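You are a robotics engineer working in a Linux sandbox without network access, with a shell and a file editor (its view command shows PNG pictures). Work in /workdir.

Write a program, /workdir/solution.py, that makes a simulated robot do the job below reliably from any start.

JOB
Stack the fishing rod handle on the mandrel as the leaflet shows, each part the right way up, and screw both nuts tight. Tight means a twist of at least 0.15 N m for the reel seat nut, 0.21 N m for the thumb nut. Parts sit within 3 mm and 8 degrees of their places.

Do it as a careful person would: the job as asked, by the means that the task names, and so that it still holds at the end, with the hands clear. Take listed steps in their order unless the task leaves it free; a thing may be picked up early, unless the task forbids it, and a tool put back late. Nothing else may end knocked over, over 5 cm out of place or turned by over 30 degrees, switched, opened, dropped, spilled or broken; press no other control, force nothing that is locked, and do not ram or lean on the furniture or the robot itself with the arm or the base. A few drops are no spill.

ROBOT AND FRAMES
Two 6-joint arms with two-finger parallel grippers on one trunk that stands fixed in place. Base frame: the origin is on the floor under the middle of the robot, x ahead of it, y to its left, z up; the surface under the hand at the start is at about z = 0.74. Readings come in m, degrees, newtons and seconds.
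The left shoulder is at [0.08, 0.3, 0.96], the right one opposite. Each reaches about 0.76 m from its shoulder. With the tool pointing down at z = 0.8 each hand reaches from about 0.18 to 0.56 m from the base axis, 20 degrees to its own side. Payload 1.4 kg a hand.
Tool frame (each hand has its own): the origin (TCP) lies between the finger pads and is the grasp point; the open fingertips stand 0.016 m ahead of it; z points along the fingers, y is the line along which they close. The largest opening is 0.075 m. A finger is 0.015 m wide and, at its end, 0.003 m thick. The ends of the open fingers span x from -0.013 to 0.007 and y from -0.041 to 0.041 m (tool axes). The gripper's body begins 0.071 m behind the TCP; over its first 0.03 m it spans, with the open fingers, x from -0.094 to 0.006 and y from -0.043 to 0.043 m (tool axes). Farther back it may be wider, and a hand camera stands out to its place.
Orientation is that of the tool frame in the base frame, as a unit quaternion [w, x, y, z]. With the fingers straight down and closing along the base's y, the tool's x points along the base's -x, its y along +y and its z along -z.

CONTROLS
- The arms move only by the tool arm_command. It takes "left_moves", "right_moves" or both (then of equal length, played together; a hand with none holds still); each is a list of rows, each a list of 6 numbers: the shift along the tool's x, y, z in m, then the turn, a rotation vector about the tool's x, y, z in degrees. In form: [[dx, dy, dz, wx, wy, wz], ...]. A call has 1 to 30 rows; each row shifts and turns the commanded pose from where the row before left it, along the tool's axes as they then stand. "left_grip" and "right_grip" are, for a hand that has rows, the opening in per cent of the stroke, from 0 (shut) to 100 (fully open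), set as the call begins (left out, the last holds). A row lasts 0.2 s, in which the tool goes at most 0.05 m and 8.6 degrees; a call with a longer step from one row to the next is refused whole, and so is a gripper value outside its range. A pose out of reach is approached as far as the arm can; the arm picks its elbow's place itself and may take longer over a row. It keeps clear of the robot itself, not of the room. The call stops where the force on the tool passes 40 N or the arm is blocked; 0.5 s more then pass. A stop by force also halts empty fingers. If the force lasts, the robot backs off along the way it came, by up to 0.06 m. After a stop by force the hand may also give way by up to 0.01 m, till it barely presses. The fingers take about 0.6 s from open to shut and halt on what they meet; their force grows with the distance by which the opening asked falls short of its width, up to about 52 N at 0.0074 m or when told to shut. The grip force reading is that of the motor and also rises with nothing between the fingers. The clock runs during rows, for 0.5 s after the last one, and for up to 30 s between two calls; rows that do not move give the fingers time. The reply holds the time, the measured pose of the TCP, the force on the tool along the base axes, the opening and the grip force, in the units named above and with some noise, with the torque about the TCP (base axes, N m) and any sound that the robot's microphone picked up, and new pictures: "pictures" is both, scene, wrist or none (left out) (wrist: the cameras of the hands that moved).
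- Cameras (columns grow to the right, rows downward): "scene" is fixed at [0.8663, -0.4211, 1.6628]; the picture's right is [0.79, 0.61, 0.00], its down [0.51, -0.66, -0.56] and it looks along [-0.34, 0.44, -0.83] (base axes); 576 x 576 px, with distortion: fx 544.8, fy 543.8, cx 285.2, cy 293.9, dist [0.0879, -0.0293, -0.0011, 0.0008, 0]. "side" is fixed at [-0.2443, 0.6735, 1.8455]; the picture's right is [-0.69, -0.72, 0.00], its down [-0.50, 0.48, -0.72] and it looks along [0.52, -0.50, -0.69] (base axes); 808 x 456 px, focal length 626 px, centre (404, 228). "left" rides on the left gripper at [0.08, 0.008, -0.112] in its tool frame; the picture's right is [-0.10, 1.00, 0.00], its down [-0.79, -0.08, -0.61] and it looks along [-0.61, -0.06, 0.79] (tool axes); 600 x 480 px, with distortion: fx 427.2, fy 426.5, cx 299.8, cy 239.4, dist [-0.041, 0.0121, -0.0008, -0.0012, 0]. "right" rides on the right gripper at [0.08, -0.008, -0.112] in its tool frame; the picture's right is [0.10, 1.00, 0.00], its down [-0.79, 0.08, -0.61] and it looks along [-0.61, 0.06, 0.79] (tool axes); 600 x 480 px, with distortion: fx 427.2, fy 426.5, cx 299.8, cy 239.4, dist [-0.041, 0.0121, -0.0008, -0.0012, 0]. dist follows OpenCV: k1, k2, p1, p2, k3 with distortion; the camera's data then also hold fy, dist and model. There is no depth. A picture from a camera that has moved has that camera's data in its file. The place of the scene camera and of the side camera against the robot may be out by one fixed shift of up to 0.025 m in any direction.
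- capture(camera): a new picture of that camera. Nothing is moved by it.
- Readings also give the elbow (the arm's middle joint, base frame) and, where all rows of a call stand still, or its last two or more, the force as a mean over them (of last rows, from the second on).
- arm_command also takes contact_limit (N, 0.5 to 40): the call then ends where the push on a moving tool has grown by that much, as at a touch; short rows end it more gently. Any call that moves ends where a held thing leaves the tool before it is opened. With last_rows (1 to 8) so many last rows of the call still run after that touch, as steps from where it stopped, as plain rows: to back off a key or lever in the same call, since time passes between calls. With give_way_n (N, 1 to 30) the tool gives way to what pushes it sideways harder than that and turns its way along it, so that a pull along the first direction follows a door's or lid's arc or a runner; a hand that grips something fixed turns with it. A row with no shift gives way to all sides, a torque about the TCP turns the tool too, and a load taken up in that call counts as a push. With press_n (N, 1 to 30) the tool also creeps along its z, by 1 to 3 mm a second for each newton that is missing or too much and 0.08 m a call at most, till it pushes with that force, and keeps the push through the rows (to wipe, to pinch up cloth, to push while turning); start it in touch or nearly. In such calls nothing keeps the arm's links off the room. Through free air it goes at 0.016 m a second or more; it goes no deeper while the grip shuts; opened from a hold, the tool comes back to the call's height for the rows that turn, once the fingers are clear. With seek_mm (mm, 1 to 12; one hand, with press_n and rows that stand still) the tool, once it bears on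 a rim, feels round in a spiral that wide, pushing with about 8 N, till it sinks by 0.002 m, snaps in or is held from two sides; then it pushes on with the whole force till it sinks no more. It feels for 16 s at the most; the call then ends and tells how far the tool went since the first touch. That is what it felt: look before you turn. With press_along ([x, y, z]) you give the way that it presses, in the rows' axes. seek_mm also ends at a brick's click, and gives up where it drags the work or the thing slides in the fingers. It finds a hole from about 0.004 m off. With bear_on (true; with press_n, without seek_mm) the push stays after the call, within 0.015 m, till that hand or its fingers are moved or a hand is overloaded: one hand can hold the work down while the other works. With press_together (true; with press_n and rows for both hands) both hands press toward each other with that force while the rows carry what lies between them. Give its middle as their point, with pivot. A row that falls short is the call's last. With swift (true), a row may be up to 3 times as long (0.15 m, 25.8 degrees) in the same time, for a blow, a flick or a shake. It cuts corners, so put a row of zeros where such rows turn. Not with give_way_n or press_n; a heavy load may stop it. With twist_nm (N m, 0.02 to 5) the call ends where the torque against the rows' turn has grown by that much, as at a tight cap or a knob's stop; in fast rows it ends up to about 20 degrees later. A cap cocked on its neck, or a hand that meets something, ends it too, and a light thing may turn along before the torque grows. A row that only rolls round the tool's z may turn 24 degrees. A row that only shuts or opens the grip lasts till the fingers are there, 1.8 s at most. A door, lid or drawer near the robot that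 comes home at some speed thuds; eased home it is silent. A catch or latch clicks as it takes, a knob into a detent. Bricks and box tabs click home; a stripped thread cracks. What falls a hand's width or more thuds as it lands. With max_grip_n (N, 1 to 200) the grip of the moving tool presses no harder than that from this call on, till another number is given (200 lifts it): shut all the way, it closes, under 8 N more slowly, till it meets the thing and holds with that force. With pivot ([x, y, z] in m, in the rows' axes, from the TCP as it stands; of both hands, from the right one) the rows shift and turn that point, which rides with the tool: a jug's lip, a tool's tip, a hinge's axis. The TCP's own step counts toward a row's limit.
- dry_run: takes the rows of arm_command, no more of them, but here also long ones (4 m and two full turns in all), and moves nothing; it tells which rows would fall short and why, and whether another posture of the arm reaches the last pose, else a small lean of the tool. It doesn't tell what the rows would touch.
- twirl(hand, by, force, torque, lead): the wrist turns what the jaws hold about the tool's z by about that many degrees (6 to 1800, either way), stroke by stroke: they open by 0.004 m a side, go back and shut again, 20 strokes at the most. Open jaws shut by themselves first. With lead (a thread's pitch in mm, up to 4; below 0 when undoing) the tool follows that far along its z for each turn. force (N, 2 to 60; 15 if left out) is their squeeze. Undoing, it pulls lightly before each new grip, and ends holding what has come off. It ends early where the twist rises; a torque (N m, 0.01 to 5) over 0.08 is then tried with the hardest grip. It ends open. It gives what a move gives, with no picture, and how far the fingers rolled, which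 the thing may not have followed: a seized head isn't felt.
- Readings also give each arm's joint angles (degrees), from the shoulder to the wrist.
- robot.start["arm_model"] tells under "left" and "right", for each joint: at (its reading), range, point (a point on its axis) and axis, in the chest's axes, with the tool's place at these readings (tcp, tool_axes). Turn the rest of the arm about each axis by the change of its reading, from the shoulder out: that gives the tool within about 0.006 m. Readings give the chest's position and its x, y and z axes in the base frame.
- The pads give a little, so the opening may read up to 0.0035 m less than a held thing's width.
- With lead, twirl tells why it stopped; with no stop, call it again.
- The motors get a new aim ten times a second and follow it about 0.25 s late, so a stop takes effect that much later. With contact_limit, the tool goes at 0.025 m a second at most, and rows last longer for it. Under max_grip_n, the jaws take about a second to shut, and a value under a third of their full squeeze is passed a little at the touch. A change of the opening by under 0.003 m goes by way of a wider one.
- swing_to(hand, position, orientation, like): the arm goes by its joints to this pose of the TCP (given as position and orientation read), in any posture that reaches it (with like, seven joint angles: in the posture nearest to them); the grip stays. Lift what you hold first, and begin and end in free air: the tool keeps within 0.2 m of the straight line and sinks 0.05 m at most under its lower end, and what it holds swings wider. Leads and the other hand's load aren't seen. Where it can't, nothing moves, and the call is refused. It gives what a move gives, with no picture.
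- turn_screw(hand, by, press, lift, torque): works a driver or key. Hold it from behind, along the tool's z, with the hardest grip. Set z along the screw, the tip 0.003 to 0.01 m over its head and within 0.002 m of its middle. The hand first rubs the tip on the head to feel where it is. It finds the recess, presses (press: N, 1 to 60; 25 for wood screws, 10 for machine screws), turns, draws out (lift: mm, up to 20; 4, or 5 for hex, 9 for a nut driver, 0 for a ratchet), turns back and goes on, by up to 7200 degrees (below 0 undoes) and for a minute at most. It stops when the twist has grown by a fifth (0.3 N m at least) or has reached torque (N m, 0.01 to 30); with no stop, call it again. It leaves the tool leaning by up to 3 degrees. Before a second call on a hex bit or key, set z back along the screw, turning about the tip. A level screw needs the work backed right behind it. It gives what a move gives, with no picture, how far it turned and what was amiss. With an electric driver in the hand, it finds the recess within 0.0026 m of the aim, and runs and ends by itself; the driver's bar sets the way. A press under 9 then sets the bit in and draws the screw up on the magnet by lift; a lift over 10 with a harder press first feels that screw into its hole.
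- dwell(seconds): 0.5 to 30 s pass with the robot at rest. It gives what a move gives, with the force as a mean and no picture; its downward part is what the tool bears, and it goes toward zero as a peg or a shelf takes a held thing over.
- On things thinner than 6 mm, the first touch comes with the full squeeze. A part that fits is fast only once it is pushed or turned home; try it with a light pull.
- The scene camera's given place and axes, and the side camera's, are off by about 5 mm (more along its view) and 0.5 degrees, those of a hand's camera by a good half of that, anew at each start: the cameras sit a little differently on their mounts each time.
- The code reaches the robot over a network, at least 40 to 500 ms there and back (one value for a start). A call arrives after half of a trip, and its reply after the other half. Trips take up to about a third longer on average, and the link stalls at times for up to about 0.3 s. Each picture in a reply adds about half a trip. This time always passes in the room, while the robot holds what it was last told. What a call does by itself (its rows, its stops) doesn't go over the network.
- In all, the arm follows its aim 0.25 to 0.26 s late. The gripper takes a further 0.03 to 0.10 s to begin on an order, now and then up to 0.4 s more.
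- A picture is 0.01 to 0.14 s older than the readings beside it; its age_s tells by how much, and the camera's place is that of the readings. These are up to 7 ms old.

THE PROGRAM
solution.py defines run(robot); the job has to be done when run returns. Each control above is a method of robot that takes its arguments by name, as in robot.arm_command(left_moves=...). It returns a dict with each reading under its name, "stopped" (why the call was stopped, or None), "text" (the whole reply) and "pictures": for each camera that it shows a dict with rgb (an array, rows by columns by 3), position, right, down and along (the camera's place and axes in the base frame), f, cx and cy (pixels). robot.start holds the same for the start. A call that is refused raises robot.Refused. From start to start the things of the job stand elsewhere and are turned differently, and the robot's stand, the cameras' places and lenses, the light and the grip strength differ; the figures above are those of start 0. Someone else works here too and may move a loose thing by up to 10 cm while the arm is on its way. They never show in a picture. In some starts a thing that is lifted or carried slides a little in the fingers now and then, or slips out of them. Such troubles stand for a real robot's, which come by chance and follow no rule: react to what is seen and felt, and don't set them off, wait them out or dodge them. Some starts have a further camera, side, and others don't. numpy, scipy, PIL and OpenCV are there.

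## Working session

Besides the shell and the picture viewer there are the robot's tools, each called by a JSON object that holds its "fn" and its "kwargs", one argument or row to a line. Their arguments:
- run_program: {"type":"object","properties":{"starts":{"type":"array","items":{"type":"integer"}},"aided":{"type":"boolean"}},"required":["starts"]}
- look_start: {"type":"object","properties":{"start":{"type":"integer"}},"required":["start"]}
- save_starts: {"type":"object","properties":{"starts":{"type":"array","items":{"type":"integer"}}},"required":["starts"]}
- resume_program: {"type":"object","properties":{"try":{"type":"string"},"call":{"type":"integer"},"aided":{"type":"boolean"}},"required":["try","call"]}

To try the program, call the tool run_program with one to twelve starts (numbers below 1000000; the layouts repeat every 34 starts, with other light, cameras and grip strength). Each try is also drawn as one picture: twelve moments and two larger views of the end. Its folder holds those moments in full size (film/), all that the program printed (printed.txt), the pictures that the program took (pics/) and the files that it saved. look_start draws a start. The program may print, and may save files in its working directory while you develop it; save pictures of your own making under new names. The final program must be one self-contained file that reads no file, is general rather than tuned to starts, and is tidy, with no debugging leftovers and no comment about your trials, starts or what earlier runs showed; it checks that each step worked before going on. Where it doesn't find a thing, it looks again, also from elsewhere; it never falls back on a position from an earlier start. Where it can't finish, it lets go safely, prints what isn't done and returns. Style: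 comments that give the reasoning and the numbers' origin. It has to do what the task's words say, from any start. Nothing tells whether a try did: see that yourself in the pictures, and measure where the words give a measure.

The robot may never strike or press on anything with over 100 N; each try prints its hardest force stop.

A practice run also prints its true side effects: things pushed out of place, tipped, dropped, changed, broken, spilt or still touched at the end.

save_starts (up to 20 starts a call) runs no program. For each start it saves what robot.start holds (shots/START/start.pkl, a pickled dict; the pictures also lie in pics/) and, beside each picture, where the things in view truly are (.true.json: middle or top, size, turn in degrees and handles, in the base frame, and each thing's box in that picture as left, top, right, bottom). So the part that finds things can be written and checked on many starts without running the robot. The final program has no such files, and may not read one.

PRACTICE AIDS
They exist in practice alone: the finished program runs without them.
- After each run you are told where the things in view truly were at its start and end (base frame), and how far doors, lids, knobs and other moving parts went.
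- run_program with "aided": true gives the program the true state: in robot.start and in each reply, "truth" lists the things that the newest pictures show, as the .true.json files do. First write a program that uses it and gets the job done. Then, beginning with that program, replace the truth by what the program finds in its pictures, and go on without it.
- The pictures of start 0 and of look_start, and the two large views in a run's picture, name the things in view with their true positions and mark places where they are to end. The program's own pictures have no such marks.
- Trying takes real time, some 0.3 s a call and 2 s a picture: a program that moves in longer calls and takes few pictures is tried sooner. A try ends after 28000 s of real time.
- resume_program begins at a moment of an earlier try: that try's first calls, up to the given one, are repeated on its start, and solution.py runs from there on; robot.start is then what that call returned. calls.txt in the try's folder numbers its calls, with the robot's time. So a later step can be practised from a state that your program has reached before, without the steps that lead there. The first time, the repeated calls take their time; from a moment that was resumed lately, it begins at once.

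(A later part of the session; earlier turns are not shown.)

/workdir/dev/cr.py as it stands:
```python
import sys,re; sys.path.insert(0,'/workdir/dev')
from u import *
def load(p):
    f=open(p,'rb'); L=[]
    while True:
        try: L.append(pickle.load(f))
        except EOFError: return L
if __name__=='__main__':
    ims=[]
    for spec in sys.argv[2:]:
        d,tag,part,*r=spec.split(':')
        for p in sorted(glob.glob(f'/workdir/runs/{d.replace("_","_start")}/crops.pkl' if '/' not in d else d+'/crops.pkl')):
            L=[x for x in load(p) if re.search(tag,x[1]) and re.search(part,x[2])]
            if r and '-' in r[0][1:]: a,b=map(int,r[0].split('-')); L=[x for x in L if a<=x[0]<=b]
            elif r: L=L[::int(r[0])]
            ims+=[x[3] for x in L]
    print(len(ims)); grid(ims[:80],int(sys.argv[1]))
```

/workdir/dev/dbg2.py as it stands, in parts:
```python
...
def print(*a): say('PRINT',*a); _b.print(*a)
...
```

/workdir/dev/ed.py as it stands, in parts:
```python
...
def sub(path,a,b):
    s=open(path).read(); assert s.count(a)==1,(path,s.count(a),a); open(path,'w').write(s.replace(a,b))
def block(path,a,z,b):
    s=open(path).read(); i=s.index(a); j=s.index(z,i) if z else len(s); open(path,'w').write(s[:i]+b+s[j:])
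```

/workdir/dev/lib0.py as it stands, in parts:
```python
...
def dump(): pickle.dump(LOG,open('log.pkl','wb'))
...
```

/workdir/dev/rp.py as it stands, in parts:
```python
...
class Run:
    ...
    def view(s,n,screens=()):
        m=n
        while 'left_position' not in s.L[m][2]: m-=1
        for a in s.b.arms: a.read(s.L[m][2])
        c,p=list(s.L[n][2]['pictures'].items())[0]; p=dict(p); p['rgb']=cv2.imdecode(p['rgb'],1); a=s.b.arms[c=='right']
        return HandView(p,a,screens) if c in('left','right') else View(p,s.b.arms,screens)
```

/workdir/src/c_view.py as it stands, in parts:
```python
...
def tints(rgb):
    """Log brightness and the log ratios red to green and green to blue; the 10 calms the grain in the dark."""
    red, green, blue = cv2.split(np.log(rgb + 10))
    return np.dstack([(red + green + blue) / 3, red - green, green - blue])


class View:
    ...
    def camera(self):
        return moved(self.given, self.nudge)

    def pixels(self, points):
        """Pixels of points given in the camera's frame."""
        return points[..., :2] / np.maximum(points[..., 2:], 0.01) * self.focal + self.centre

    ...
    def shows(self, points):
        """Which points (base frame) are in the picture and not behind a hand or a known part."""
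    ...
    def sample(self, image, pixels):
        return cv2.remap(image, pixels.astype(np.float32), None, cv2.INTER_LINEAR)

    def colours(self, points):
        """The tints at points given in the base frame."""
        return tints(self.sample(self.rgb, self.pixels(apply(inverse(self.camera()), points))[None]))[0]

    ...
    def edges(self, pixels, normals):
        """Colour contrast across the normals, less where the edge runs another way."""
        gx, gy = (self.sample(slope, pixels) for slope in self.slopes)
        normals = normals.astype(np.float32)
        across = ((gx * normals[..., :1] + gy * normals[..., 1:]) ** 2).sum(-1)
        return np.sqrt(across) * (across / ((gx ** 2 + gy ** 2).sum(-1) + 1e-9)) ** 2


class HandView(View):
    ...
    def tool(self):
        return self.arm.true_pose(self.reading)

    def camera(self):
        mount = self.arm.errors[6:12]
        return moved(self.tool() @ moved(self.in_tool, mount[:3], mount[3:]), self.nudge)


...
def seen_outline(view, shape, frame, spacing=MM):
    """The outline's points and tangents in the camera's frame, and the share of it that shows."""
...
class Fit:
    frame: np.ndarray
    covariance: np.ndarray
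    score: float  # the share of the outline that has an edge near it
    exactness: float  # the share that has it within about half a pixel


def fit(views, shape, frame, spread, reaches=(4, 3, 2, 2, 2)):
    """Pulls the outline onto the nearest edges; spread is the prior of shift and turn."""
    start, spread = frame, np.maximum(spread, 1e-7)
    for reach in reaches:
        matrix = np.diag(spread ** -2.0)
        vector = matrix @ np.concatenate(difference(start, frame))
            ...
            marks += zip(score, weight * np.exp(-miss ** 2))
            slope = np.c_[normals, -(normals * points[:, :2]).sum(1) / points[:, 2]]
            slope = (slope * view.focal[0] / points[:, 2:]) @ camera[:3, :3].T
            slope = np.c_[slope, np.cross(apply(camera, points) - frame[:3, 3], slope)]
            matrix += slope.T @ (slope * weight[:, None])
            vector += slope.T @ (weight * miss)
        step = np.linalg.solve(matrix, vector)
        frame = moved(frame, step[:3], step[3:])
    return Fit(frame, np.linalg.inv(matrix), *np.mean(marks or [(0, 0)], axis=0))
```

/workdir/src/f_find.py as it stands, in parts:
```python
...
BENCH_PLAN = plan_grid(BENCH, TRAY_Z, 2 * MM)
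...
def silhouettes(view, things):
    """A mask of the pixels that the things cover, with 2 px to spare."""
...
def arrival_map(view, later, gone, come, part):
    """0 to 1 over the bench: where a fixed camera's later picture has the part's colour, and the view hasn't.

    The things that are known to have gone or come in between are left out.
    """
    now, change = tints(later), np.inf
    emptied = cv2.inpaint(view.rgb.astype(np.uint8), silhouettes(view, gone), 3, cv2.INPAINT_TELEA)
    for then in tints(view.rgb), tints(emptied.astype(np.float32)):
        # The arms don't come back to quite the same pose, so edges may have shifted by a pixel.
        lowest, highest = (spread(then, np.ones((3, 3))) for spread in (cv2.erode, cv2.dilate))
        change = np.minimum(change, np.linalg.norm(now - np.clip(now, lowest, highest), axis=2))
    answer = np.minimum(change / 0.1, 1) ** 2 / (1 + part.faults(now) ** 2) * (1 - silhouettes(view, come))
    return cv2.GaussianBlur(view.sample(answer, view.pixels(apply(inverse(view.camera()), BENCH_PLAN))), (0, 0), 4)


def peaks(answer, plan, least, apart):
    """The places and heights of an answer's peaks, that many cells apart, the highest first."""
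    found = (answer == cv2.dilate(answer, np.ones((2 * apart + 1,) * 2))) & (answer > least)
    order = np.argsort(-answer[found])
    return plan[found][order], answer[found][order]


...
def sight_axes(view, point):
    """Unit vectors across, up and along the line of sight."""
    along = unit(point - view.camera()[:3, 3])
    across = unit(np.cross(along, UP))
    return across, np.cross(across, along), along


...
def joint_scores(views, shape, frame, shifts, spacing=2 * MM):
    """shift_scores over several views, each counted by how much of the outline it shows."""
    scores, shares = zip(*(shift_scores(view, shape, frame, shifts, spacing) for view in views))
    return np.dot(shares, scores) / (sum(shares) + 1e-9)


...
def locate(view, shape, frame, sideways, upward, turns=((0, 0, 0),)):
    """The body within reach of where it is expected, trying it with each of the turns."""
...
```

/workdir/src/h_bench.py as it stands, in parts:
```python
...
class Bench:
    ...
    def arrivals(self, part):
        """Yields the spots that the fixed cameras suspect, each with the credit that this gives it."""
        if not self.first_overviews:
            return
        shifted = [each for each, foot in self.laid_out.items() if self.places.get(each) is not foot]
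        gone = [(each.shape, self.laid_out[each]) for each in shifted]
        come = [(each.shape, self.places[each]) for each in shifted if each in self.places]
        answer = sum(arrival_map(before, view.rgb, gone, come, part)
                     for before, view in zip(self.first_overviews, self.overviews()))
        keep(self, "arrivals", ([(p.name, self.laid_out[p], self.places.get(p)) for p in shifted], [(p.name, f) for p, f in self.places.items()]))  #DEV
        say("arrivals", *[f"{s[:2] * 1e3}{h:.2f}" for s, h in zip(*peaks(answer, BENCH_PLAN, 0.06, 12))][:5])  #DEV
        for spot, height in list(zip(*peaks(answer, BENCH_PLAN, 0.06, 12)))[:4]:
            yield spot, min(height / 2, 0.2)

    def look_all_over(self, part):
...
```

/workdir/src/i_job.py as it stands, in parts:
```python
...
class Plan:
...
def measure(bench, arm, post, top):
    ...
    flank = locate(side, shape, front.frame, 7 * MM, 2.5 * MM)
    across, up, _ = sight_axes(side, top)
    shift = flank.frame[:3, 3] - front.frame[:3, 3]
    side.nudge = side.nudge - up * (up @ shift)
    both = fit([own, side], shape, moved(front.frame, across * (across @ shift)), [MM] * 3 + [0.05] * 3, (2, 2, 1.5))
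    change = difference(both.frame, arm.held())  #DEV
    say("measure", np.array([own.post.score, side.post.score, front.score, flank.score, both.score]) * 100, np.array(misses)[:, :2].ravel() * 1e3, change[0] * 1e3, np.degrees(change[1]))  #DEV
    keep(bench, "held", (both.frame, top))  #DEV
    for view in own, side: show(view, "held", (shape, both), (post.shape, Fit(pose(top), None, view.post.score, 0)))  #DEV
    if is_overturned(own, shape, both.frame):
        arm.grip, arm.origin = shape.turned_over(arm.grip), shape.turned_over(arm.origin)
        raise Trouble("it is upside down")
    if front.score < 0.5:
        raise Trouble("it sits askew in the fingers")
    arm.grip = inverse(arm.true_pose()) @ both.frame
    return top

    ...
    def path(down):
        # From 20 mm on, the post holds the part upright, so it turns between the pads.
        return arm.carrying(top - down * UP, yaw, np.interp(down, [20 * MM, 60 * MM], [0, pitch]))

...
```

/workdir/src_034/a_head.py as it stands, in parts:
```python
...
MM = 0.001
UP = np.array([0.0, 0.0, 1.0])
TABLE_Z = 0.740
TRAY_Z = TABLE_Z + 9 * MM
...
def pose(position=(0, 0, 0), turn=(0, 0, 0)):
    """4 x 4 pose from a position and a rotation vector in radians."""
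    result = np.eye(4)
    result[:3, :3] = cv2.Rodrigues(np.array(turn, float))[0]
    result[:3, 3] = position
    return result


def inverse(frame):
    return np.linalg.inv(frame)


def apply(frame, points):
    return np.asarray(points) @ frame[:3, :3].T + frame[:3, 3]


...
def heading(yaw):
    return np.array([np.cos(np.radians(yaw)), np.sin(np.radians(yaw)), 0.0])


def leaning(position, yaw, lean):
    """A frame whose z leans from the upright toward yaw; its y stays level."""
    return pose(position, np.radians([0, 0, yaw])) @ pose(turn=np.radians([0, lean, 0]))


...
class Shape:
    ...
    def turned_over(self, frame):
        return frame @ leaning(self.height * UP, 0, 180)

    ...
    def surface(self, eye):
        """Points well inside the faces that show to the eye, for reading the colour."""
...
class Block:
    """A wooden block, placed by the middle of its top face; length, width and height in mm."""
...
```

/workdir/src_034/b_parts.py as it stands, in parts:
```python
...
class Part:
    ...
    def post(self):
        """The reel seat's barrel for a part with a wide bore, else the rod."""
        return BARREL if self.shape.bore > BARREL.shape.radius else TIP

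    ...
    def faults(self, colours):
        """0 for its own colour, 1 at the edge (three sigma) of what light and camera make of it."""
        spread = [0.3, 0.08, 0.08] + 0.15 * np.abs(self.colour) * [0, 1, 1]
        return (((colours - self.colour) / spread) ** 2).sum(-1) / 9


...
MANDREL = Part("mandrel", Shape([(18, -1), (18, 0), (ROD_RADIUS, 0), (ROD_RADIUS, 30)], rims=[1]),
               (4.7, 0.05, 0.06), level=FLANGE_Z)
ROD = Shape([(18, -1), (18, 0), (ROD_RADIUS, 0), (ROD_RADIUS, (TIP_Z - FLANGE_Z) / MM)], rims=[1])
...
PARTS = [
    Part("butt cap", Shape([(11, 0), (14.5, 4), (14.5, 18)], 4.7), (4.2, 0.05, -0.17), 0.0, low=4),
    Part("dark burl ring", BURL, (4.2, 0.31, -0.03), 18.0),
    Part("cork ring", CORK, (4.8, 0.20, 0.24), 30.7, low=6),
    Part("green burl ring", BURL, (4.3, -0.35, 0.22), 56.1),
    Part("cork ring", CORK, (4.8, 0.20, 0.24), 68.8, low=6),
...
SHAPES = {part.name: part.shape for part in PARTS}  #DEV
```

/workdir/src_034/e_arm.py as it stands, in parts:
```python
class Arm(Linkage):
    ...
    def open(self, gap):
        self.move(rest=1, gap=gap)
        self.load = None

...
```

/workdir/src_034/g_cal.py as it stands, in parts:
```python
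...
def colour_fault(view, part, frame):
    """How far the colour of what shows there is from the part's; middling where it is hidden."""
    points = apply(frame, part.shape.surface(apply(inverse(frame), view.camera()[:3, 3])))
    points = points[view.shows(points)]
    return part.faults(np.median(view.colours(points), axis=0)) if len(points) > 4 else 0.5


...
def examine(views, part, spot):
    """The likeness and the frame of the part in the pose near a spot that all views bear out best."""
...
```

```bash
cd /workdir && python3 - <<'E'
import sys; sys.path.insert(0,'dev')
from ed import *
block('src/f_find.py','    now, change = tints(later), np.inf','    return cv2.GaussianBlur(view.sample(answer','''    now, change, vacated = tints(later), np.inf, silhouettes(view, gone)
    # A place that has been emptied looks like its surroundings.
    emptied = np.where(vacated[..., None], cv2.inpaint(later.astype(np.uint8), vacated, 3, cv2.INPAINT_TELEA), view.rgb)
    for then in tints(view.rgb), tints(emptied):
        # The arms don't come back to quite the same pose, so edges may have shifted by a pixel.
        lowest, highest = (spread(then, np.ones((3, 3))) for spread in (cv2.erode, cv2.dilate))
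        # Shadows change the brightness more than the hue.
        change = np.minimum(change, np.linalg.norm((now - np.clip(now, lowest, highest)) / [0.2, 0.08, 0.08], axis=2))
    # Any colour counts a little, since a shiny part may mirror a lamp.
    answer = np.clip(change - 0.5, 0, 1) * (0.2 + 0.8 / (1 + part.faults(now) ** 2)) * (1 - silhouettes(view, come))
''')
sub('src/h_bench.py','''        for spot, height in list(zip(*peaks(answer, BENCH_PLAN, 0.06, 12)))[:4]:
            yield spot, min(height / 2, 0.2)
''','''        # A part gives 0.5 to 0.8 in each camera that sees it, the rest of a shadow about 0.3 in all.
        for spot, height in list(zip(*peaks(answer, BENCH_PLAN, 0.2, 12)))[:5]:
            yield spot, np.interp(height, [0.3, 1.0], [0, 0.2])
''')
E
cd dev; cat > ins.py <<'E'
from rp import *
PN={p.name:p for p in PARTS}; PN['mandrel']=MANDREL
def insp(name,true=None,dedup=True):
    r=Run(name); seen=[]
    for k in r.K:
        if k[0]!='inspect': continue
        nv,mid,pl=k[3]; n=k[1]; part=PN[k[2] or 'red burl ring']
        caps=[i for i in range(n+1) if r.L[i][0]=='capture'][-nv:]
        T=[t for i in caps for t in r.L[i][2].get('truth',[]) if t['name']==part.name and np.linalg.norm(np.array(t['centre'][:2])-mid[:2])<.025]
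        if true is not None and bool(T)!=true: continue
        if dedup and any(p is part and np.linalg.norm(m-mid)<.006 for p,m in seen): continue
        seen.append((part,mid))
        scr=[(SHAPES.get(a,ROD),f) for a,f in pl]
        yield name,n,part,mid,[r.view(i,scr) for i in caps],(T[0] if T else None)
E
cat > /tmp/t.py <<'E'
import sys; sys.path.insert(0,'/workdir/dev')
from ins import *
np.set_printoptions(precision=2,suppress=True)
for name in sys.argv[1:]:
  for name,n,part,mid,views,t in insp(name,True):
    s,f=examine(views,part,mid); fits=[locate(v,part.shape,f,2*MM,2*MM) for v in views]
    cols=[]
    for v,q in zip(views,fits):
        P=apply(q.frame,part.shape.surface(apply(inverse(q.frame),v.camera()[:3,3]))); cols.append(np.median(v.colours(P),0))
    print(name,n,part.name[-9:],'%.2f'%s,'lean',round(np.degrees(np.arccos(f[2,2]))),t['tilt'],'sc',np.array([q.score for q in fits]),'ex',np.array([q.exactness for q in fits]),'cf',np.array([colour_fault(v,part,q.frame) for v,q in zip(views,fits)]).round(1),np.mean(cols,0)-part.colour)
E
export OMP_NUM_THREADS=1; time (python3 /tmp/t.py 035_27 035_29 >/tmp/r0 2>&1 & python3 /tmp/t.py 035_23 035_30 >/tmp/r1 2>&1; wait); cat /tmp/r0 /tmp/r1 | sed -E 's/([^0-9])0\./\1./g' | tr -s ' ' | sort -k3,4
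```

```text
035_27 63 burl ring .75 lean 0 0 sc [.92 .96 .94] ex [.57 .54 .56] cf [.2 .3 .3] [-.1 -.12 -.06]
035_29 236 burl ring .70 lean 0 180 sc [.91 .92 .94] ex [.55 .57 .5 ] cf [.7 .5 .4] [-.47 .1 -.15]
035_29 63 burl ring .80 lean 0 0 sc [.99 .93 .97] ex [.56 .63 .54] cf [.1 .1 .1] [-.09 -.06 -.08]
035_30 134 burl ring .77 lean 0 0 sc [.94 .93 .92] ex [.59 .63 .57] cf [.5 .1 .2] [-.01 . .01]
035_23 82 butt cap .72 lean 1 0 sc [.95 .88 .8 ] ex [.58 .6 .52] cf [.2 .2 .2] [-.27 .1 .02]
035_29 146 butt cap .59 lean 95 93 sc [.72 .73 .77] ex [.45 .4 .42] cf [.2 .2 .1] [-.32 .03 -.02]
035_29 94 butt cap .61 lean 93 93 sc [.8 .81 .54] ex [.54 .49 .37] cf [. .1 .1] [-.13 .02 .02]
035_30 85 butt cap .65 lean 93 93 sc [.74 .75 .91] ex [.38 .47 .45] cf [. . .1] [-.06 .04 -.01]
035_23 127 cork ring .70 lean 90 90 sc [.86 .85 .89] ex [.49 .47 .51] cf [.2 .2 .1] [-.15 .1 .04]
035_23 150 cork ring .75 lean 90 90 sc [.92 .9 .89] ex [.53 .58 .54] cf [.1 .1 .1] [-.06 .09 .07]
035_23 174 cork ring .74 lean 90 90 sc [.91 .88 .87] ex [.61 .58 .57] cf [.2 .1 .3] [.07 .1 .1 ]
035_27 89 cork ring .72 lean 91 90 sc [.83 .81 .9 ] ex [.5 .53 .58] cf [.1 .1 .1] [-.1 .04 .06]
035_29 190 cork ring .77 lean 0 180 sc [.96 .95 .97] ex [.66 .67 .66] cf [.7 .6 .4] [-.64 .01 -.08]
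035_30 186 cork ring .83 lean 1 180 sc [.97 .97 .96] ex [.71 .68 .63] cf [.1 .1 .1] [-.27 .05 .01]
035_23 338 ding hood .64 lean 97 98 sc [.86 .78] ex [.7 .39] cf [.4 .5] [-.19 -.13 -.15]
035_23 367 ding hood .58 lean 98 98 sc [.75 .65 .8 ] ex [.46 .3 .45] cf [.2 .2 .2] [ .12 -.07 -.11]
035_29 283 ding hood .41 lean 0 0 sc [.84 .95 .02] ex [.53 .79 .01] cf [1.2 1.3 .6] [-.46 -.19 -.18]
035_23 288 en insert .71 lean 89 90 sc [.9 .85 .87] ex [.58 .53 .45] cf [.3 . . ] [-.04 .08 .01]
035_27 230 en insert .68 lean 89 90 sc [.88 .9 .85] ex [.44 .46 .37] cf [.1 .2 .2] [-.11 .06 -.06]
035_30 231 en insert .70 lean 90 90 sc [.93 .87] ex [.45 .43] cf [.1 .1] [.08 .1 .04]
035_29 529 foregrip .64 lean 96 97 sc [.77 .77 .8 ] ex [.43 .44 .46] cf [.1 .1 .1] [-.09 .03 .07]
035_29 553 foregrip .71 lean 96 97 sc [.88 .81 .86] ex [.5 .51 .52] cf [.1 . .1] [. .01 .07]
035_27 280 hion ring .76 lean 0 180 sc [.97 .97 .94] ex [.72 .66 .66] cf [1.2 .4 .7] [-.76 -.01 -.04]
035_30 498 hion ring .82 lean 0 0 sc [.97 .98 .97] ex [.66 .64 .61] cf [.3 .1 .1] [-.28 .06 .03]
035_30 536 hion ring .83 lean 0 180 sc [.97 .98 .95] ex [.73 .67 .61] cf [.1 .1 .3] [-.42 -.03 -.02]
035_23 420 ing check .75 lean 0 0 sc [.94 .93 .89] ex [.57 .54 .52] cf [.1 .2 .1] [-.16 -.07 -.11]
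035_29 602 ing check .77 lean 0 0 sc [.88 .93 .94] ex [.55 .63 .6 ] cf [.2 .1 .1] [-.25 .03 -.06]
035_29 621 ing check .78 lean 0 0 sc [.93 .94 .93] ex [.57 .62 .6 ] cf [.2 .1 .1] [-.26 .01 -.06]
035_30 594 ing check .82 lean 0 0 sc [.94 .95 .88] ex [.71 .73 .59] cf [. .1 .1] [.11 .05 .07]
035_30 804 ing check .39 lean 34 0 sc [.64 .7 .58] ex [.27 .24 .24] cf [.3 .1 . ] [-.04 .03 .02]
035_23 596 mp washer .84 lean 3 0 sc [.94 .99 .96] ex [.62 .61 .71] cf [.1 . . ] [-.02 .02 .02]
035_27 503 mp washer .37 lean 29 40 sc [.63 .63 .59] ex [.31 .22 .28] cf [.4 .4 .4] [-.43 -. .11]
035_27 453 seat nut .58 lean 26 23 sc [.83 .79 .81] ex [.37 .5 .44] cf [.3 .3 .2] [-.3 . -.11]
035_29 487 seat nut .57 lean 91 90 sc [.81 .79 .74] ex [.32 .44 .37] cf [.5 .5 .2] [-.25 -.06 -.13]
035_23 648 thumb nut .75 lean 0 0 sc [.96 .98 .94] ex [.7 .55 .44] cf [.3 .9 .1] [-.05 .06 -.01]
035_27 708 thumb nut .60 lean 90 90 sc [.8 .79 .8 ] ex [.3 .4 .5] cf [.3 .2 .3] [-.03 .13 -.02]
035_27 728 thumb nut .59 lean 93 90 sc [.83 .84 .57] ex [.52 .52 .23] cf [.4 .3 .1] [-.02 .12 -.11]
035_27 759 thumb nut .63 lean 90 90 sc [.78 .79 .81] ex [.38 .49 .45] cf [.2 .3 .1] [-.07 .12 -. ]
035_30 1034 thumb nut .78 lean 0 0 sc [.93 .94 .96] ex [.57 .57 .5 ] cf [. .1 . ] [. .03 .02]
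035_30 1057 thumb nut .56 lean 31 153 sc [.86 .87 .73] ex [.46 .56 .36] cf [.8 .6 .3] [.16 .18 .14]
035_30 1109 thumb nut .62 lean 89 90 sc [.84 .83 .84] ex [.47 .38 .44] cf [.6 .4 .3] [.24 .11 .18]
035_23 222 trim ring .76 lean 30 149 sc [.96 .98 .92] ex [.64 .58 .62] cf [.1 . . ] [-.04 .06 -.01]
035_27 186 trim ring .82 lean 0 0 sc [.93 .98 .99] ex [.65 .76 .69] cf [.3 .4 .3] [-.45 .06 -.06]
real	2m53.219s
user	5m18.750s
sys	0m5.545s
```

```bash
cd /workdir/dev && W=700 python3 ev.py 035_30 | tail -2; python3 ev.py 035_27 | tail -1; cat > /tmp/t.py <<'E'
import sys; sys.path.insert(0,'/workdir/dev')
from ins import *
rows=[]
for name,N in(('035_29',283),('035_30',804),('035_27',503)):
  for name,n,part,mid,views,t in insp(name,True,False):
    if n==N:
        ims=[]
        for v in views:
            im=np.clip(v.rgb*1.2,0,255).astype(np.uint8); p=v.pixels(apply(inverse(v.camera()),mid)); cv2.circle(im,tuple(p.astype(int).tolist()),3,(255,0,255),-1); ims.append(cv2.resize(im[::-1,::-1],(400,320),interpolation=cv2.INTER_AREA))
        rows.append(np.hstack(ims)); print(mid,t['centre']); break
cv2.imwrite('/tmp/a.png',np.vstack(rows)[...,::-1])
E
python3 /tmp/t.py
```

```text
ing check@562 r6/49 !567stands elsewhere r-6/52 !580f. didn't close  I594:.82(500,-185,0/0) I600:.42x I606:.53x r-6/10<54>p11 !608isn't where was I620:.77(500,-185,0/0) I626:.36x I632:.49x r-6/10<56>p4 !634isn't where was I645:.79(500,-186,0/0) I651:.31x I657:.46x I663:.28x I671:.43x I677:.49x I685:.44x I691:.39x I697:.41x I707:.31x I713:.52x I719:.23x I729:.21x r-6/10<52>p8 !731isn't where was I745:.79(501,-185,0/0) I751:.38x I757:.47x I763:.44x I771:.47x I777:.44x I787:.43x I795:.37x I804:.39(502,-185,34/0) I810:.42x I816:.41x I822:.28x I830:.40x r-18/10<55> !832isn't where was I845:.79(500,-185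,0/0) I851:.33x I857:.48x I863:.41x I871:.45x I884:.35x I892:.30x I898:.39x I906:.37x I910:.24x 
thumb nut@1012 r-12/49 !1017isn't where was I1028:.46x I1034:.78(607,-114,0/0) r12/49 I1057:.56(452,-130,31/153) r-48/25<30>p3 !1071is upside down r-30/40<-151>p7 !1080stands elsewhere r-36/46<-150>p10 I1109:.62(341,-64,89/90) r-78/-10<89> !1187doesn't go on l18/0<89> !1272doesn't go on !1272INT ten attempts
thumb nut@680 r0/49 I708:.60(411,-94,90/90) r54/0<90> !717left f. I728:.59(420,-88,93/90) r42/46<-93>p4 I753:.37x I759:.63(378,-394,91/90) r90/10<91> !769out of reach r90/10<91> !778is other way rou r-90/-10<89> !783is other way rou !783INT ten attempts
[ 0.246 -0.178  0.749] [0.245, -0.175, 0.746]
[ 0.504 -0.163  0.758] [0.504, -0.188, 0.753]
[ 0.382 -0.028  0.749] [0.382, -0.025, 0.748]
```

View /tmp/a.png

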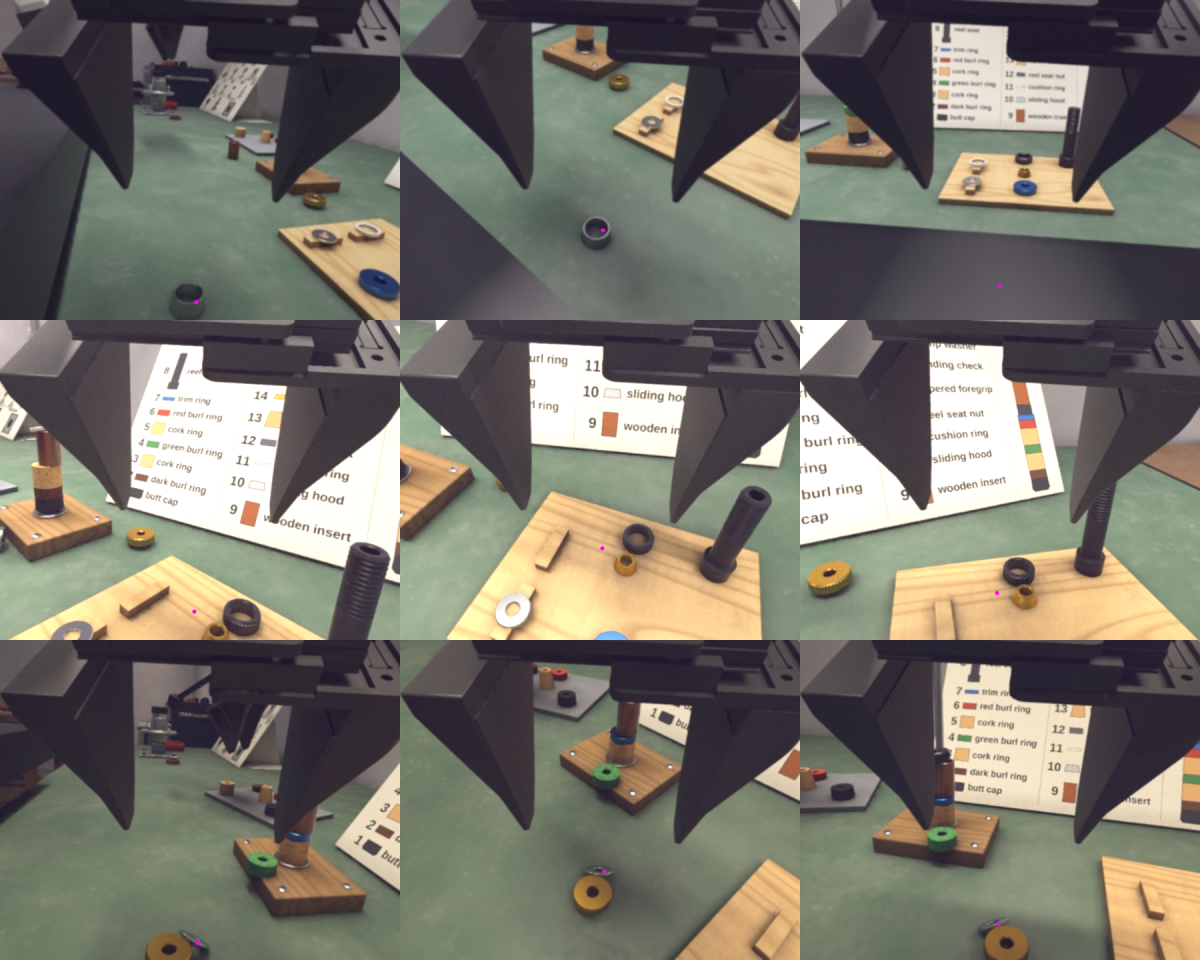

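```bash
cd /workdir/dev && cat > /tmp/t.py <<'E'
import sys; sys.path.insert(0,'/workdir/dev')
from ins import *
from scipy.cluster.hierarchy import fclusterdata
import time
for name in sys.argv[1:]:
    r=Run(name); caps=[i for i,l in enumerate(r.L) if l[0]=='capture'][:16]; th=[(SHAPES.get(n,ROD),f) for n,f in r.P]
    views=[r.view(i) for i in caps]
    P=np.array([f for n,f in r.P if n!='mandrel' and f[2]>TABLE_Z+.005]); g=fclusterdata(P,.1,'distance')
    for k in set(g):
        (cx,cy),sz,ang=cv2.minAreaRect((P[g==k,:2]*1e3).astype(np.float32)); c=np.array([cx*MM,cy*MM,TRAY_Z]); ang+=90*(sz[0]<sz[1])
        V=sorted([v for v in views if v.shows(c[None])[0]],key=lambda v:np.linalg.norm(v.camera()[:3,3]-c))[:4]
        def sc(x): return joint_scores(V,Block(x[3],x[4],9),pose([x[0]*MM,x[1]*MM,TRAY_Z],np.radians(x[2])*UP),np.zeros((1,3)),4*MM)[0]
        x=np.array([cx,cy,ang,195,150.]); 
        for it in range(2):
            for ax,sg in product((0,1),(1,-1)):
                d=heading(x[2]+90*ax)[:2]*sg; step=np.r_[d/2,0,ax==0,ax==1]
                x=max((x+s*step for s in(np.arange(-14,15,1) if it==0 else np.arange(-2,2.1,.5))),key=sc)
            x=max((x+[0,0,s,0,0] for s in np.arange(-3,3.1,.5)),key=sc)
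        print(name,(g==k).sum(),np.round(sorted(sz)),(x-[cx,cy,ang,0,0]).round(1),(P[g==k,:2].mean(0)*1e3-x[:2]).round(),round(sc(x),2))
E
export OMP_NUM_THREADS=1; time (python3 /tmp/t.py 035_27 035_29 033_26 >/tmp/r0 2>&1 & python3 /tmp/t.py 035_23 035_30 033_33 >/tmp/r1 2>&1; wait); cat /tmp/r0 /tmp/r1
```

```text
035_27 7 [ 92. 130.] [ -2.   -0.3   0.  198.  148. ] [-3.  1.] 0.94
035_27 6 [ 91. 129.] [  1.4  -0.2   0.  198.5 149.5] [-8. -3.] 0.92
035_29 7 [ 92. 130.] [ -1.    0.2   0.  198.5 149. ] [-4. -0.] 0.93
035_29 6 [ 89. 130.] [ -1.   0.   0. 197. 145.] [-6.  0.] 0.89
033_26 7 [ 91. 129.] [ -1.    0.2   0.  197.5 148. ] [-4. -0.] 0.94
033_26 7 [ 90. 129.] [ -0.7   0.1   0.5 198.  147.5] [1. 0.] 0.89
035_23 7 [ 92. 130.] [ -0.7   1.    0.  197.5 148. ] [-5.  1.] 0.93
035_23 7 [ 90. 130.] [ -0.2   0.    0.  198.  147.5] [ 1. -0.] 0.91
035_30 7 [ 91. 131.] [ -1.2  -0.5   0.5 199.5 148.5] [1. 0.] 0.93
035_30 7 [ 91. 130.] [ -1.5  -0.4  -0.5 198.5 147. ] [-4. -0.] 0.95
033_33 7 [ 92. 130.] [  0.4  -0.3   0.  198.  148. ] [ 0. -0.] 0.91
033_33 7 [ 92. 130.] [ -2.   -0.3   0.  198.5 147. ] [-3. -1.] 0.93
real	0m8.663s
user	0m15.190s
sys	0m1.301s
```

```bash
cd /workdir && python3 dev/cr.py 9 035_27:.:thumb:700-790 035_30:.:thumb:1050-1125 && python3 -c "
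import cv2; print(cv2.imread('/tmp/a.png').shape)"
```

```text
40
(800, 1440, 3)
```

View /tmp/a.png

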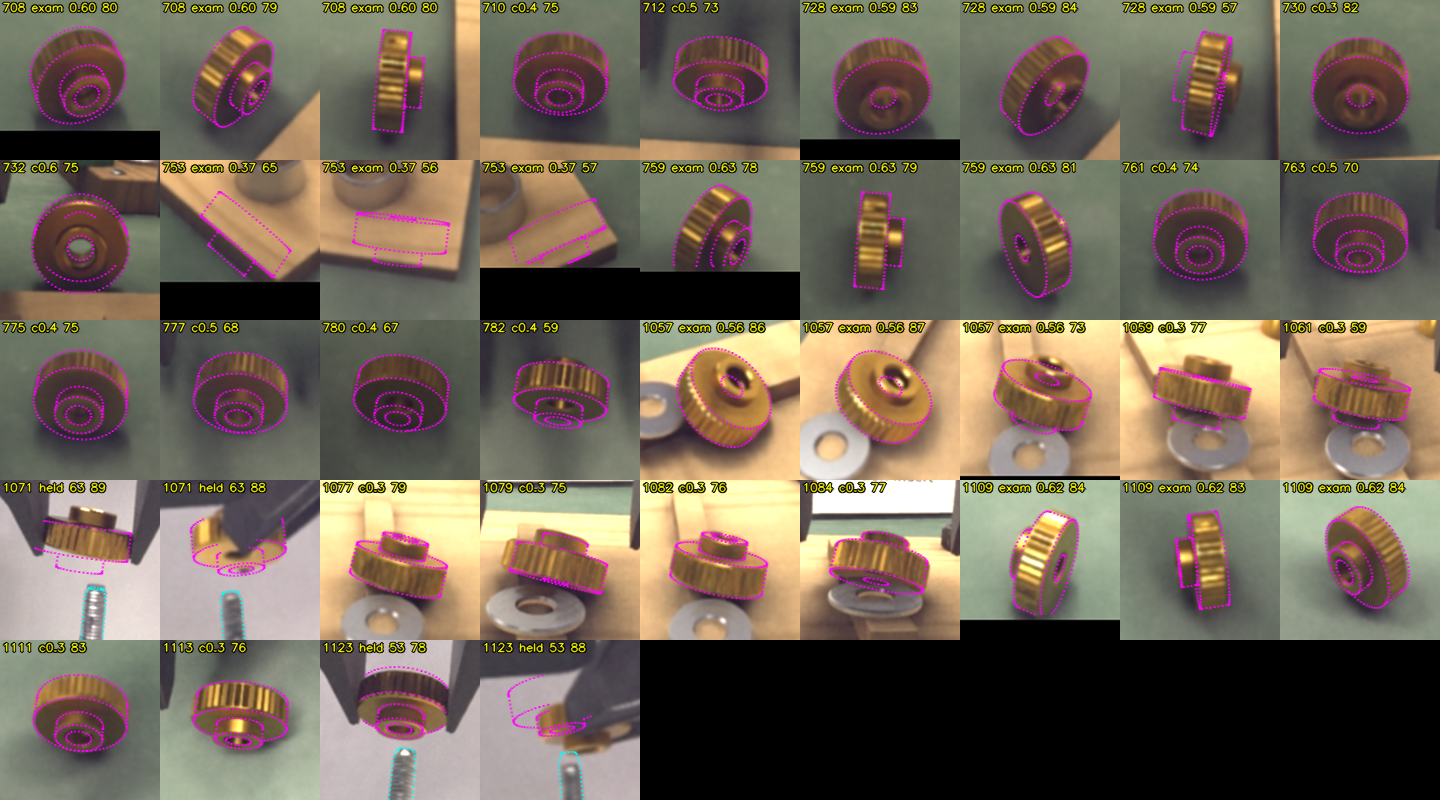

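```bash
cd /workdir && python3 dev/cr.py 8 035_30:held:thumb:1120-1150 035_30:held:thumb:1200-1222 && awk '/#1113 /,/#1135 /' runs/035_start30/out.txt | grep -E '^(measure|slide|foot)' | tr -s ' ' | cut -c1-150; cat dev/flip.py | head -30
```

```text
12
foot [335.3 -61. 756. ] [-0.4 -1. 1.1]
measure [77.8 88.3 88.6 34.1 52.7] [ 1.8 -1.9 1.3 1. ] [0.6 2. 1.4] [-3.2 5.1 -0. ]
measure [76.6 89.2 90.7 29.6 43.1] [ 0.5 -0.5 1.1 0.8] [-0.5 0. 0.7] [-1.2 -3.4 0. ]
slide -3.7 -2.4 11.0 1 [0.4 0.5]
slide -2.4 -2.6 11.0 1 [-0. 1.1]
import sys; sys.path.insert(0,'/workdir/dev')
from rp import *
import collections
R=collections.defaultdict(list)
def over(shape,frame): return frame@leaning(shape.height*UP,0,180)
for d in sorted(sum([glob.glob('/workdir/runs/'+a) for a in sys.argv[1:]],[])):
    nm=d.split("/")[-1].replace("start",""); r=Run(nm)
    for tag,n,name,data in r.K:
        if tag not in('held','foot'): continue
        part=[p for p in PARTS if p.name==name][0]; sh=part.shape
        if sh.reversible: continue
        if tag=='held': v=r.view(n-1); F=data[0]
        else: v=r.view(n); F=pose(data)
        a,b=(locate(v,sh,f,3*MM,7*MM) for f in (F,over(sh,F)))
        R[name,tag].append(f'{(a.score-b.score)*100:.0f}/{(a.exactness-b.exactness)*100:.0f}')
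for k in R: print(*k,*R[k])
```

View /tmp/a.png

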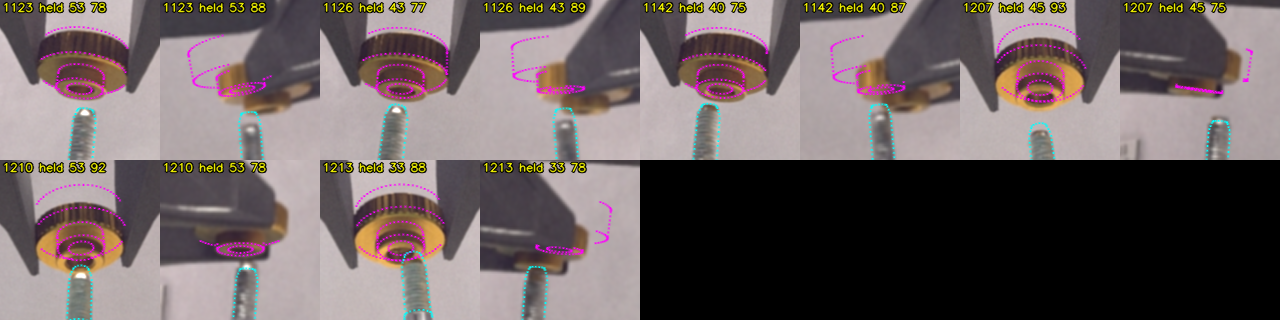

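```bash
cd /workdir && python3 - <<'E'
import sys; sys.path.insert(0,'dev')
from ed import *
sub('src/c_view.py','''    exactness: float  # the share that has it within about half a pixel
''','''    exactness: float  # the share that has it within about half a pixel
    length: int  # mm of the outline that show

    @property
    def evidence(self):
        """The mm of outline that match beyond chance; unlike the shares, it doesn't favour poses that hide edges."""
        return (self.score + self.exactness - 0.6) / 2 * self.length
''')
sub('src/c_view.py','*np.mean(marks or [(0, 0)], axis=0))','*np.mean(marks or [(0, 0)], axis=0), len(marks))')
sub('src/i_job.py','view.post.score, 0)))','view.post.score, 0, 0)))')
E
cat > /tmp/t.py <<'E'
import sys; sys.path.insert(0,'/workdir/dev')
from ins import *
np.set_printoptions(precision=1,suppress=True)
out=[]
for name in sys.argv[2:]:
    r=Run(name); ms={n:l for k,n,p,l in r.events if k=='measure'}
    for tag,n,nm,data in r.K:
        if tag not in('held','foot'): continue
        sh=SHAPES[nm]; pl=[l.split() for k,m,p,l in r.events if k=='plan' and m<n][-1]; lean=int(pl[5]); yaw=int(pl[2])
        if tag=='held':
            v=r.view(n-1); F=data[0]; sc=[float(x) for x in re.findall(r'[\d.]+',ms[n])[:5]]
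            if lean>60 or sc[3]<55:
                w=r.view(n); fr=locate(v,sh,F,3*MM,7*MM,np.radians(np.arange(-20,21,5))[:,None]*v.tool()[:3,1]); A=np.array(sight_axes(w,F[:3,3])[:2])
                a,b=locate(w,sh,fr.frame,7*MM,2.5*MM),locate(w,sh,fr.frame,15*MM,7*MM)
                print(name,n,nm[-8:],lean,int(pl[4]),'front %.2f narrow %.2f %d wide %.2f %d'%(fr.score,a.score,a.length,b.score,b.length),A@(a.frame-fr.frame)[:3,3]*1e3,A@(b.frame-fr.frame)[:3,3]*1e3)
        else: v=r.view(n); F=leaning(data,yaw,lean)
        if not sh.reversible:
            a,b=(locate(v,sh,f,3*MM,7*MM) for f in (F,sh.turned_over(F))); out.append((name,n,nm,tag,lean,[(q.score,q.exactness,q.length) for q in(a,b)]))
pickle.dump(out,open(sys.argv[1],'wb'))
E
cd dev; export OMP_NUM_THREADS=1; time (python3 /tmp/t.py /tmp/o0 035_27 035_29 034_31 033_26 033_27 >/tmp/r0 2>&1 & python3 /tmp/t.py /tmp/o1 035_23 035_30 034_26 033_33 033_36 >/tmp/r1 2>&1; wait); cat /tmp/r0 /tmp/r1 | tr -s ' ' | awk '!/thumb/ || ++k<12'
```

```text
035_27 102 ork ring 91 -10 front 0.87 narrow 0.79 182 wide 0.79 182 [-1.6 -1.2] [-1.6 -1.2]
035_27 243 n insert 91 -10 front 0.92 narrow 0.84 196 wide 0.84 196 [-1.1 -1.3] [-1.1 -1.3]
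035_29 159 butt cap 95 10 front 0.68 narrow 0.74 171 wide 0.73 170 [ 2.7 -0.9] [ 2.4 -0.8]
035_29 500 seat nut 91 -10 front 0.94 narrow 0.89 143 wide 0.85 160 [ 2.1 -2.2] [ 2.2 -2.1]
035_29 566 foregrip 96 -10 front 0.89 narrow 0.91 139 wide 0.91 139 [ 0.5 -0.5] [ 0.5 -0.5]
034_31 96 butt cap 95 -10 front 0.65 narrow 0.69 182 wide 0.66 203 [-3.8 -2.8] [-4.8 -3.1]
034_31 136 butt cap 95 -10 front 0.67 narrow 0.75 188 wide 0.75 188 [-0.7 -1.7] [-0.7 -1.7]
034_31 139 butt cap 95 -10 front 0.64 narrow 0.69 182 wide 0.75 188 [-5.6 -3.5] [-5.7 -4.1]
034_31 165 butt cap 95 -10 front 0.68 narrow 0.60 162 wide 0.58 218 [-1.8 -2.8] [-2.8 -4.2]
034_31 168 butt cap 95 -10 front 0.69 narrow 0.55 160 wide 0.61 180 [-3.6 -2.4] [-9.8 -6.7]
035_23 187 ork ring 90 -10 front 0.89 narrow 0.78 166 wide 0.78 166 [-2.7 1.3] [-2.7 1.3]
035_23 190 ork ring 90 -10 front 0.91 narrow 0.77 167 wide 0.77 166 [-2.5 1.4] [-2.6 1.4]
035_23 301 n insert 91 -10 front 0.98 narrow 0.82 193 wide 0.82 193 [-0.5 -3.3] [-0.5 -3.3]
035_23 304 n insert 91 -10 front 0.92 narrow 0.81 190 wide 0.81 190 [-1.2 -2.5] [-1.2 -2.5]
035_23 384 ing hood 98 -10 front 0.72 narrow 0.91 62 wide 0.89 78 [-1.3 2.5] [-1.5 2.5]
035_23 387 ing hood 98 -10 front 0.76 narrow 0.97 47 wide 0.97 47 [-1.4 3.1] [-1.4 3.1]
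035_30 99 butt cap 93 -10 front 0.72 narrow 0.75 176 wide 0.76 179 [-6.5 -2. ] [-6.4 -2. ]
035_30 102 butt cap 93 -10 front 0.66 narrow 0.79 179 wide 0.79 181 [0.2 1. ] [0.3 0.9]
035_30 245 n insert 90 10 front 0.90 narrow 0.87 184 wide 0.87 184 [-1.1 1. ] [-1.1 1. ]
035_30 248 n insert 90 10 front 0.87 narrow 0.90 179 wide 0.90 179 [-1.2 1.2] [-1.2 1.2]
035_30 1123 humb nut 89 -10 front 0.88 narrow 0.39 128 wide 0.76 219 [1.3 2.7] [ 9.4 -4.5]
035_30 1126 humb nut 89 -10 front 0.91 narrow 0.31 124 wide 0.76 190 [1.4 2.8] [ 8.8 -4.5]
035_30 1142 humb nut 89 -10 front 0.89 narrow 0.26 139 wide 0.76 216 [1.7 2.4] [ 9.5 -5.8]
035_30 1158 humb nut 89 -10 front 0.90 narrow 0.62 183 wide 0.79 216 [ 7.7 -3. ] [ 7.8 -4.8]
035_30 1162 humb nut 89 -10 front 0.80 narrow 0.48 171 wide 0.76 208 [ 7.6 -1.8] [ 7.5 -4.1]
035_30 1175 humb nut 89 -10 front 0.89 narrow 0.42 117 wide 0.81 212 [6.8 1.9] [ 8.4 -5.8]
035_30 1207 humb nut 89 0 front 0.91 narrow 0.80 135 wide 0.84 161 [-6.6 -2.4] [-6.6 -3.8]
035_30 1210 humb nut 89 0 front 0.89 narrow 0.86 147 wide 0.86 147 [-5.7 -2.5] [-5.7 -2.5]
035_30 1213 humb nut 89 0 front 0.90 narrow 0.48 113 wide 0.69 136 [-8.1 -2.9] [-8.7 -4.7]
035_30 1229 humb nut 89 0 front 0.93 narrow 0.55 123 wide 0.75 147 [-8.3 -2.6] [-8.4 -5.3]
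035_30 1245 humb nut 89 0 front 0.93 narrow 0.41 128 wide 0.76 149 [-6.6 -2.9] [-8.9 -4.8]
035_30 1260 humb nut 89 0 front 0.91 narrow 0.52 47 wide 0.76 150 [-8. 2.] [-8.7 -4.8]
034_26 157 butt cap 96 0 front 0.72 narrow 0.80 139 wide 0.79 128 [-4.7 -2.6] [-4.6 -2.5]
034_26 160 butt cap 96 0 front 0.68 narrow 0.81 111 wide 0.81 111 [-4.2 -1.5] [-4.2 -1.5]
034_26 573 ing hood 94 0 front 0.86 narrow 0.81 57 wide 0.90 36 [-2.1 -0.7] [-1.8 -0.7]
034_26 576 ing hood 94 0 front 0.78 narrow 0.99 18 wide 0.99 11 [-2. -0.5] [-1.7 -0.5]
034_26 618 humb nut 93 0 front 0.82 narrow 0.69 135 wide 0.70 138 [ 5. -2.5] [ 5.1 -2.7]
033_36 661 p washer 0 52 front 0.93 narrow 0.53 82 wide 0.55 51 [-0. 0.2] [4.9 4.9]
real	0m20.235s
user	0m31.112s
sys	0m0.954s
```

```bash
cd /workdir && python3 - <<'E'
import pickle,collections,numpy as np
R=collections.defaultdict(list)
for name,n,nm,tag,lean,(a,b) in pickle.load(open('/tmp/o0','rb'))+pickle.load(open('/tmp/o1','rb')):
    ev=lambda q:(q[0]+q[1]-.6)/2*q[2]
    ds,de=b[0]-a[0],(ev(b)-ev(a))/max(a[2],b[2])
    R[nm,tag].append((de,ds,name[2:],n,lean))
for k in sorted(R):
    v=sorted(R[k],reverse=True); print(*k,len(v),' '.join(f'{nm}@{n}<{l}>:{de*100:.0f}/{ds*100:.0f}' for de,ds,nm,n,l in v if de>-.02 or ds>.0),'| med %.0f'%(100*np.median([x[0] for x in v])))
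E
```

```text
butt cap foot 21 4_31@104<-85>:6/2 4_26@147<96>:2/1 5_29@150<95>:-0/-1 4_31@126<95>:-1/-2 4_26@59<0>:-2/-3 5_29@102<93>:-3/3 3_36@86<0>:-5/1 | med -6
butt cap held 15 4_31@96<95>:7/7 4_31@165<95>:3/5 4_26@160<96>:2/3 4_31@136<95>:1/3 4_31@139<95>:1/6 4_26@157<96>:-1/-2 5_30@102<93>:-1/0 4_31@168<95>:-1/4 5_29@159<95>:-5/1 | med -1
reel seat foot 4  | med -20
reel seat held 5  | med -18
sliding hood foot 21 5_29@364<0>:-2/-13 | med -9
sliding hood held 14 3_27@337<0>:23/-1 | med -11
tapered foregrip foot 14  | med -27
tapered foregrip held 7 3_36@609<0>:-2/-17 | med -21
thumb nut foot 21 3_27@644<0>:11/9 5_30@1061<30>:3/1 5_27@732<-93>:3/-1 5_30@1079<-151>:-1/-3 5_27@686<0>:-2/-11 5_30@1197<89>:-4/2 5_27@712<90>:-4/3 5_27@763<91>:-5/5 | med -5
thumb nut held 21 5_30@1071<30>:18/22 3_27@657<0>:3/12 | med -17
winding check foot 20 5_29@606<0>:-1/-3 | med -20
winding check held 8  | med -13
```

```bash
cd /workdir/dev && cat > /tmp/t.py <<'E'
import sys; sys.path.insert(0,'/workdir/dev')
from ins import *
def crop(v,F,sh,size=200,draw=False):
    q=apply(inverse(v.camera()),apply(F,sh.middle)); c=v.pixels(q); half=v.focal[0]*.021/q[2]; k=size/2/half; A=np.array([[-k,0,size/2+k*c[0]],[0,-k,size/2+k*c[1]]])
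    im=(np.clip(cv2.warpAffine(v.rgb,A,(size,size),flags=cv2.INTER_CUBIC)/200,0,1)**.7*255).astype(np.uint8)
    if draw:
        for p in v.pixels(seen_outline(v,sh,F,1.5*MM)[0])@A[:,:2].T+A[:,2]: cv2.circle(im,(int(p[0]*16),int(p[1]*16)),8,(255,0,255),-1,cv2.LINE_AA,4)
    return im
cols=[]
for name,N in(('034_31',(96,139,165)),('034_26',(160,)),('035_29',(159,)),('033_26',range(90))):
    r=Run(name)
    for tag,n,nm,d in r.K:
        if tag=='held' and n in N and nm=='butt cap':
            sh=SHAPES[nm]; v,w=r.view(n-1),r.view(n); cols.append(np.vstack([crop(v,d[0],sh),crop(v,locate(v,sh,d[0],3*MM,7*MM).frame,sh,draw=True),crop(w,d[0],sh)]))
cv2.imwrite('/tmp/a.png',np.hstack(cols)[...,::-1])
E
python3 /tmp/t.py; sed -n '3,8p' /tmp/t.py >> ins.py
```

```text
(no output)
```

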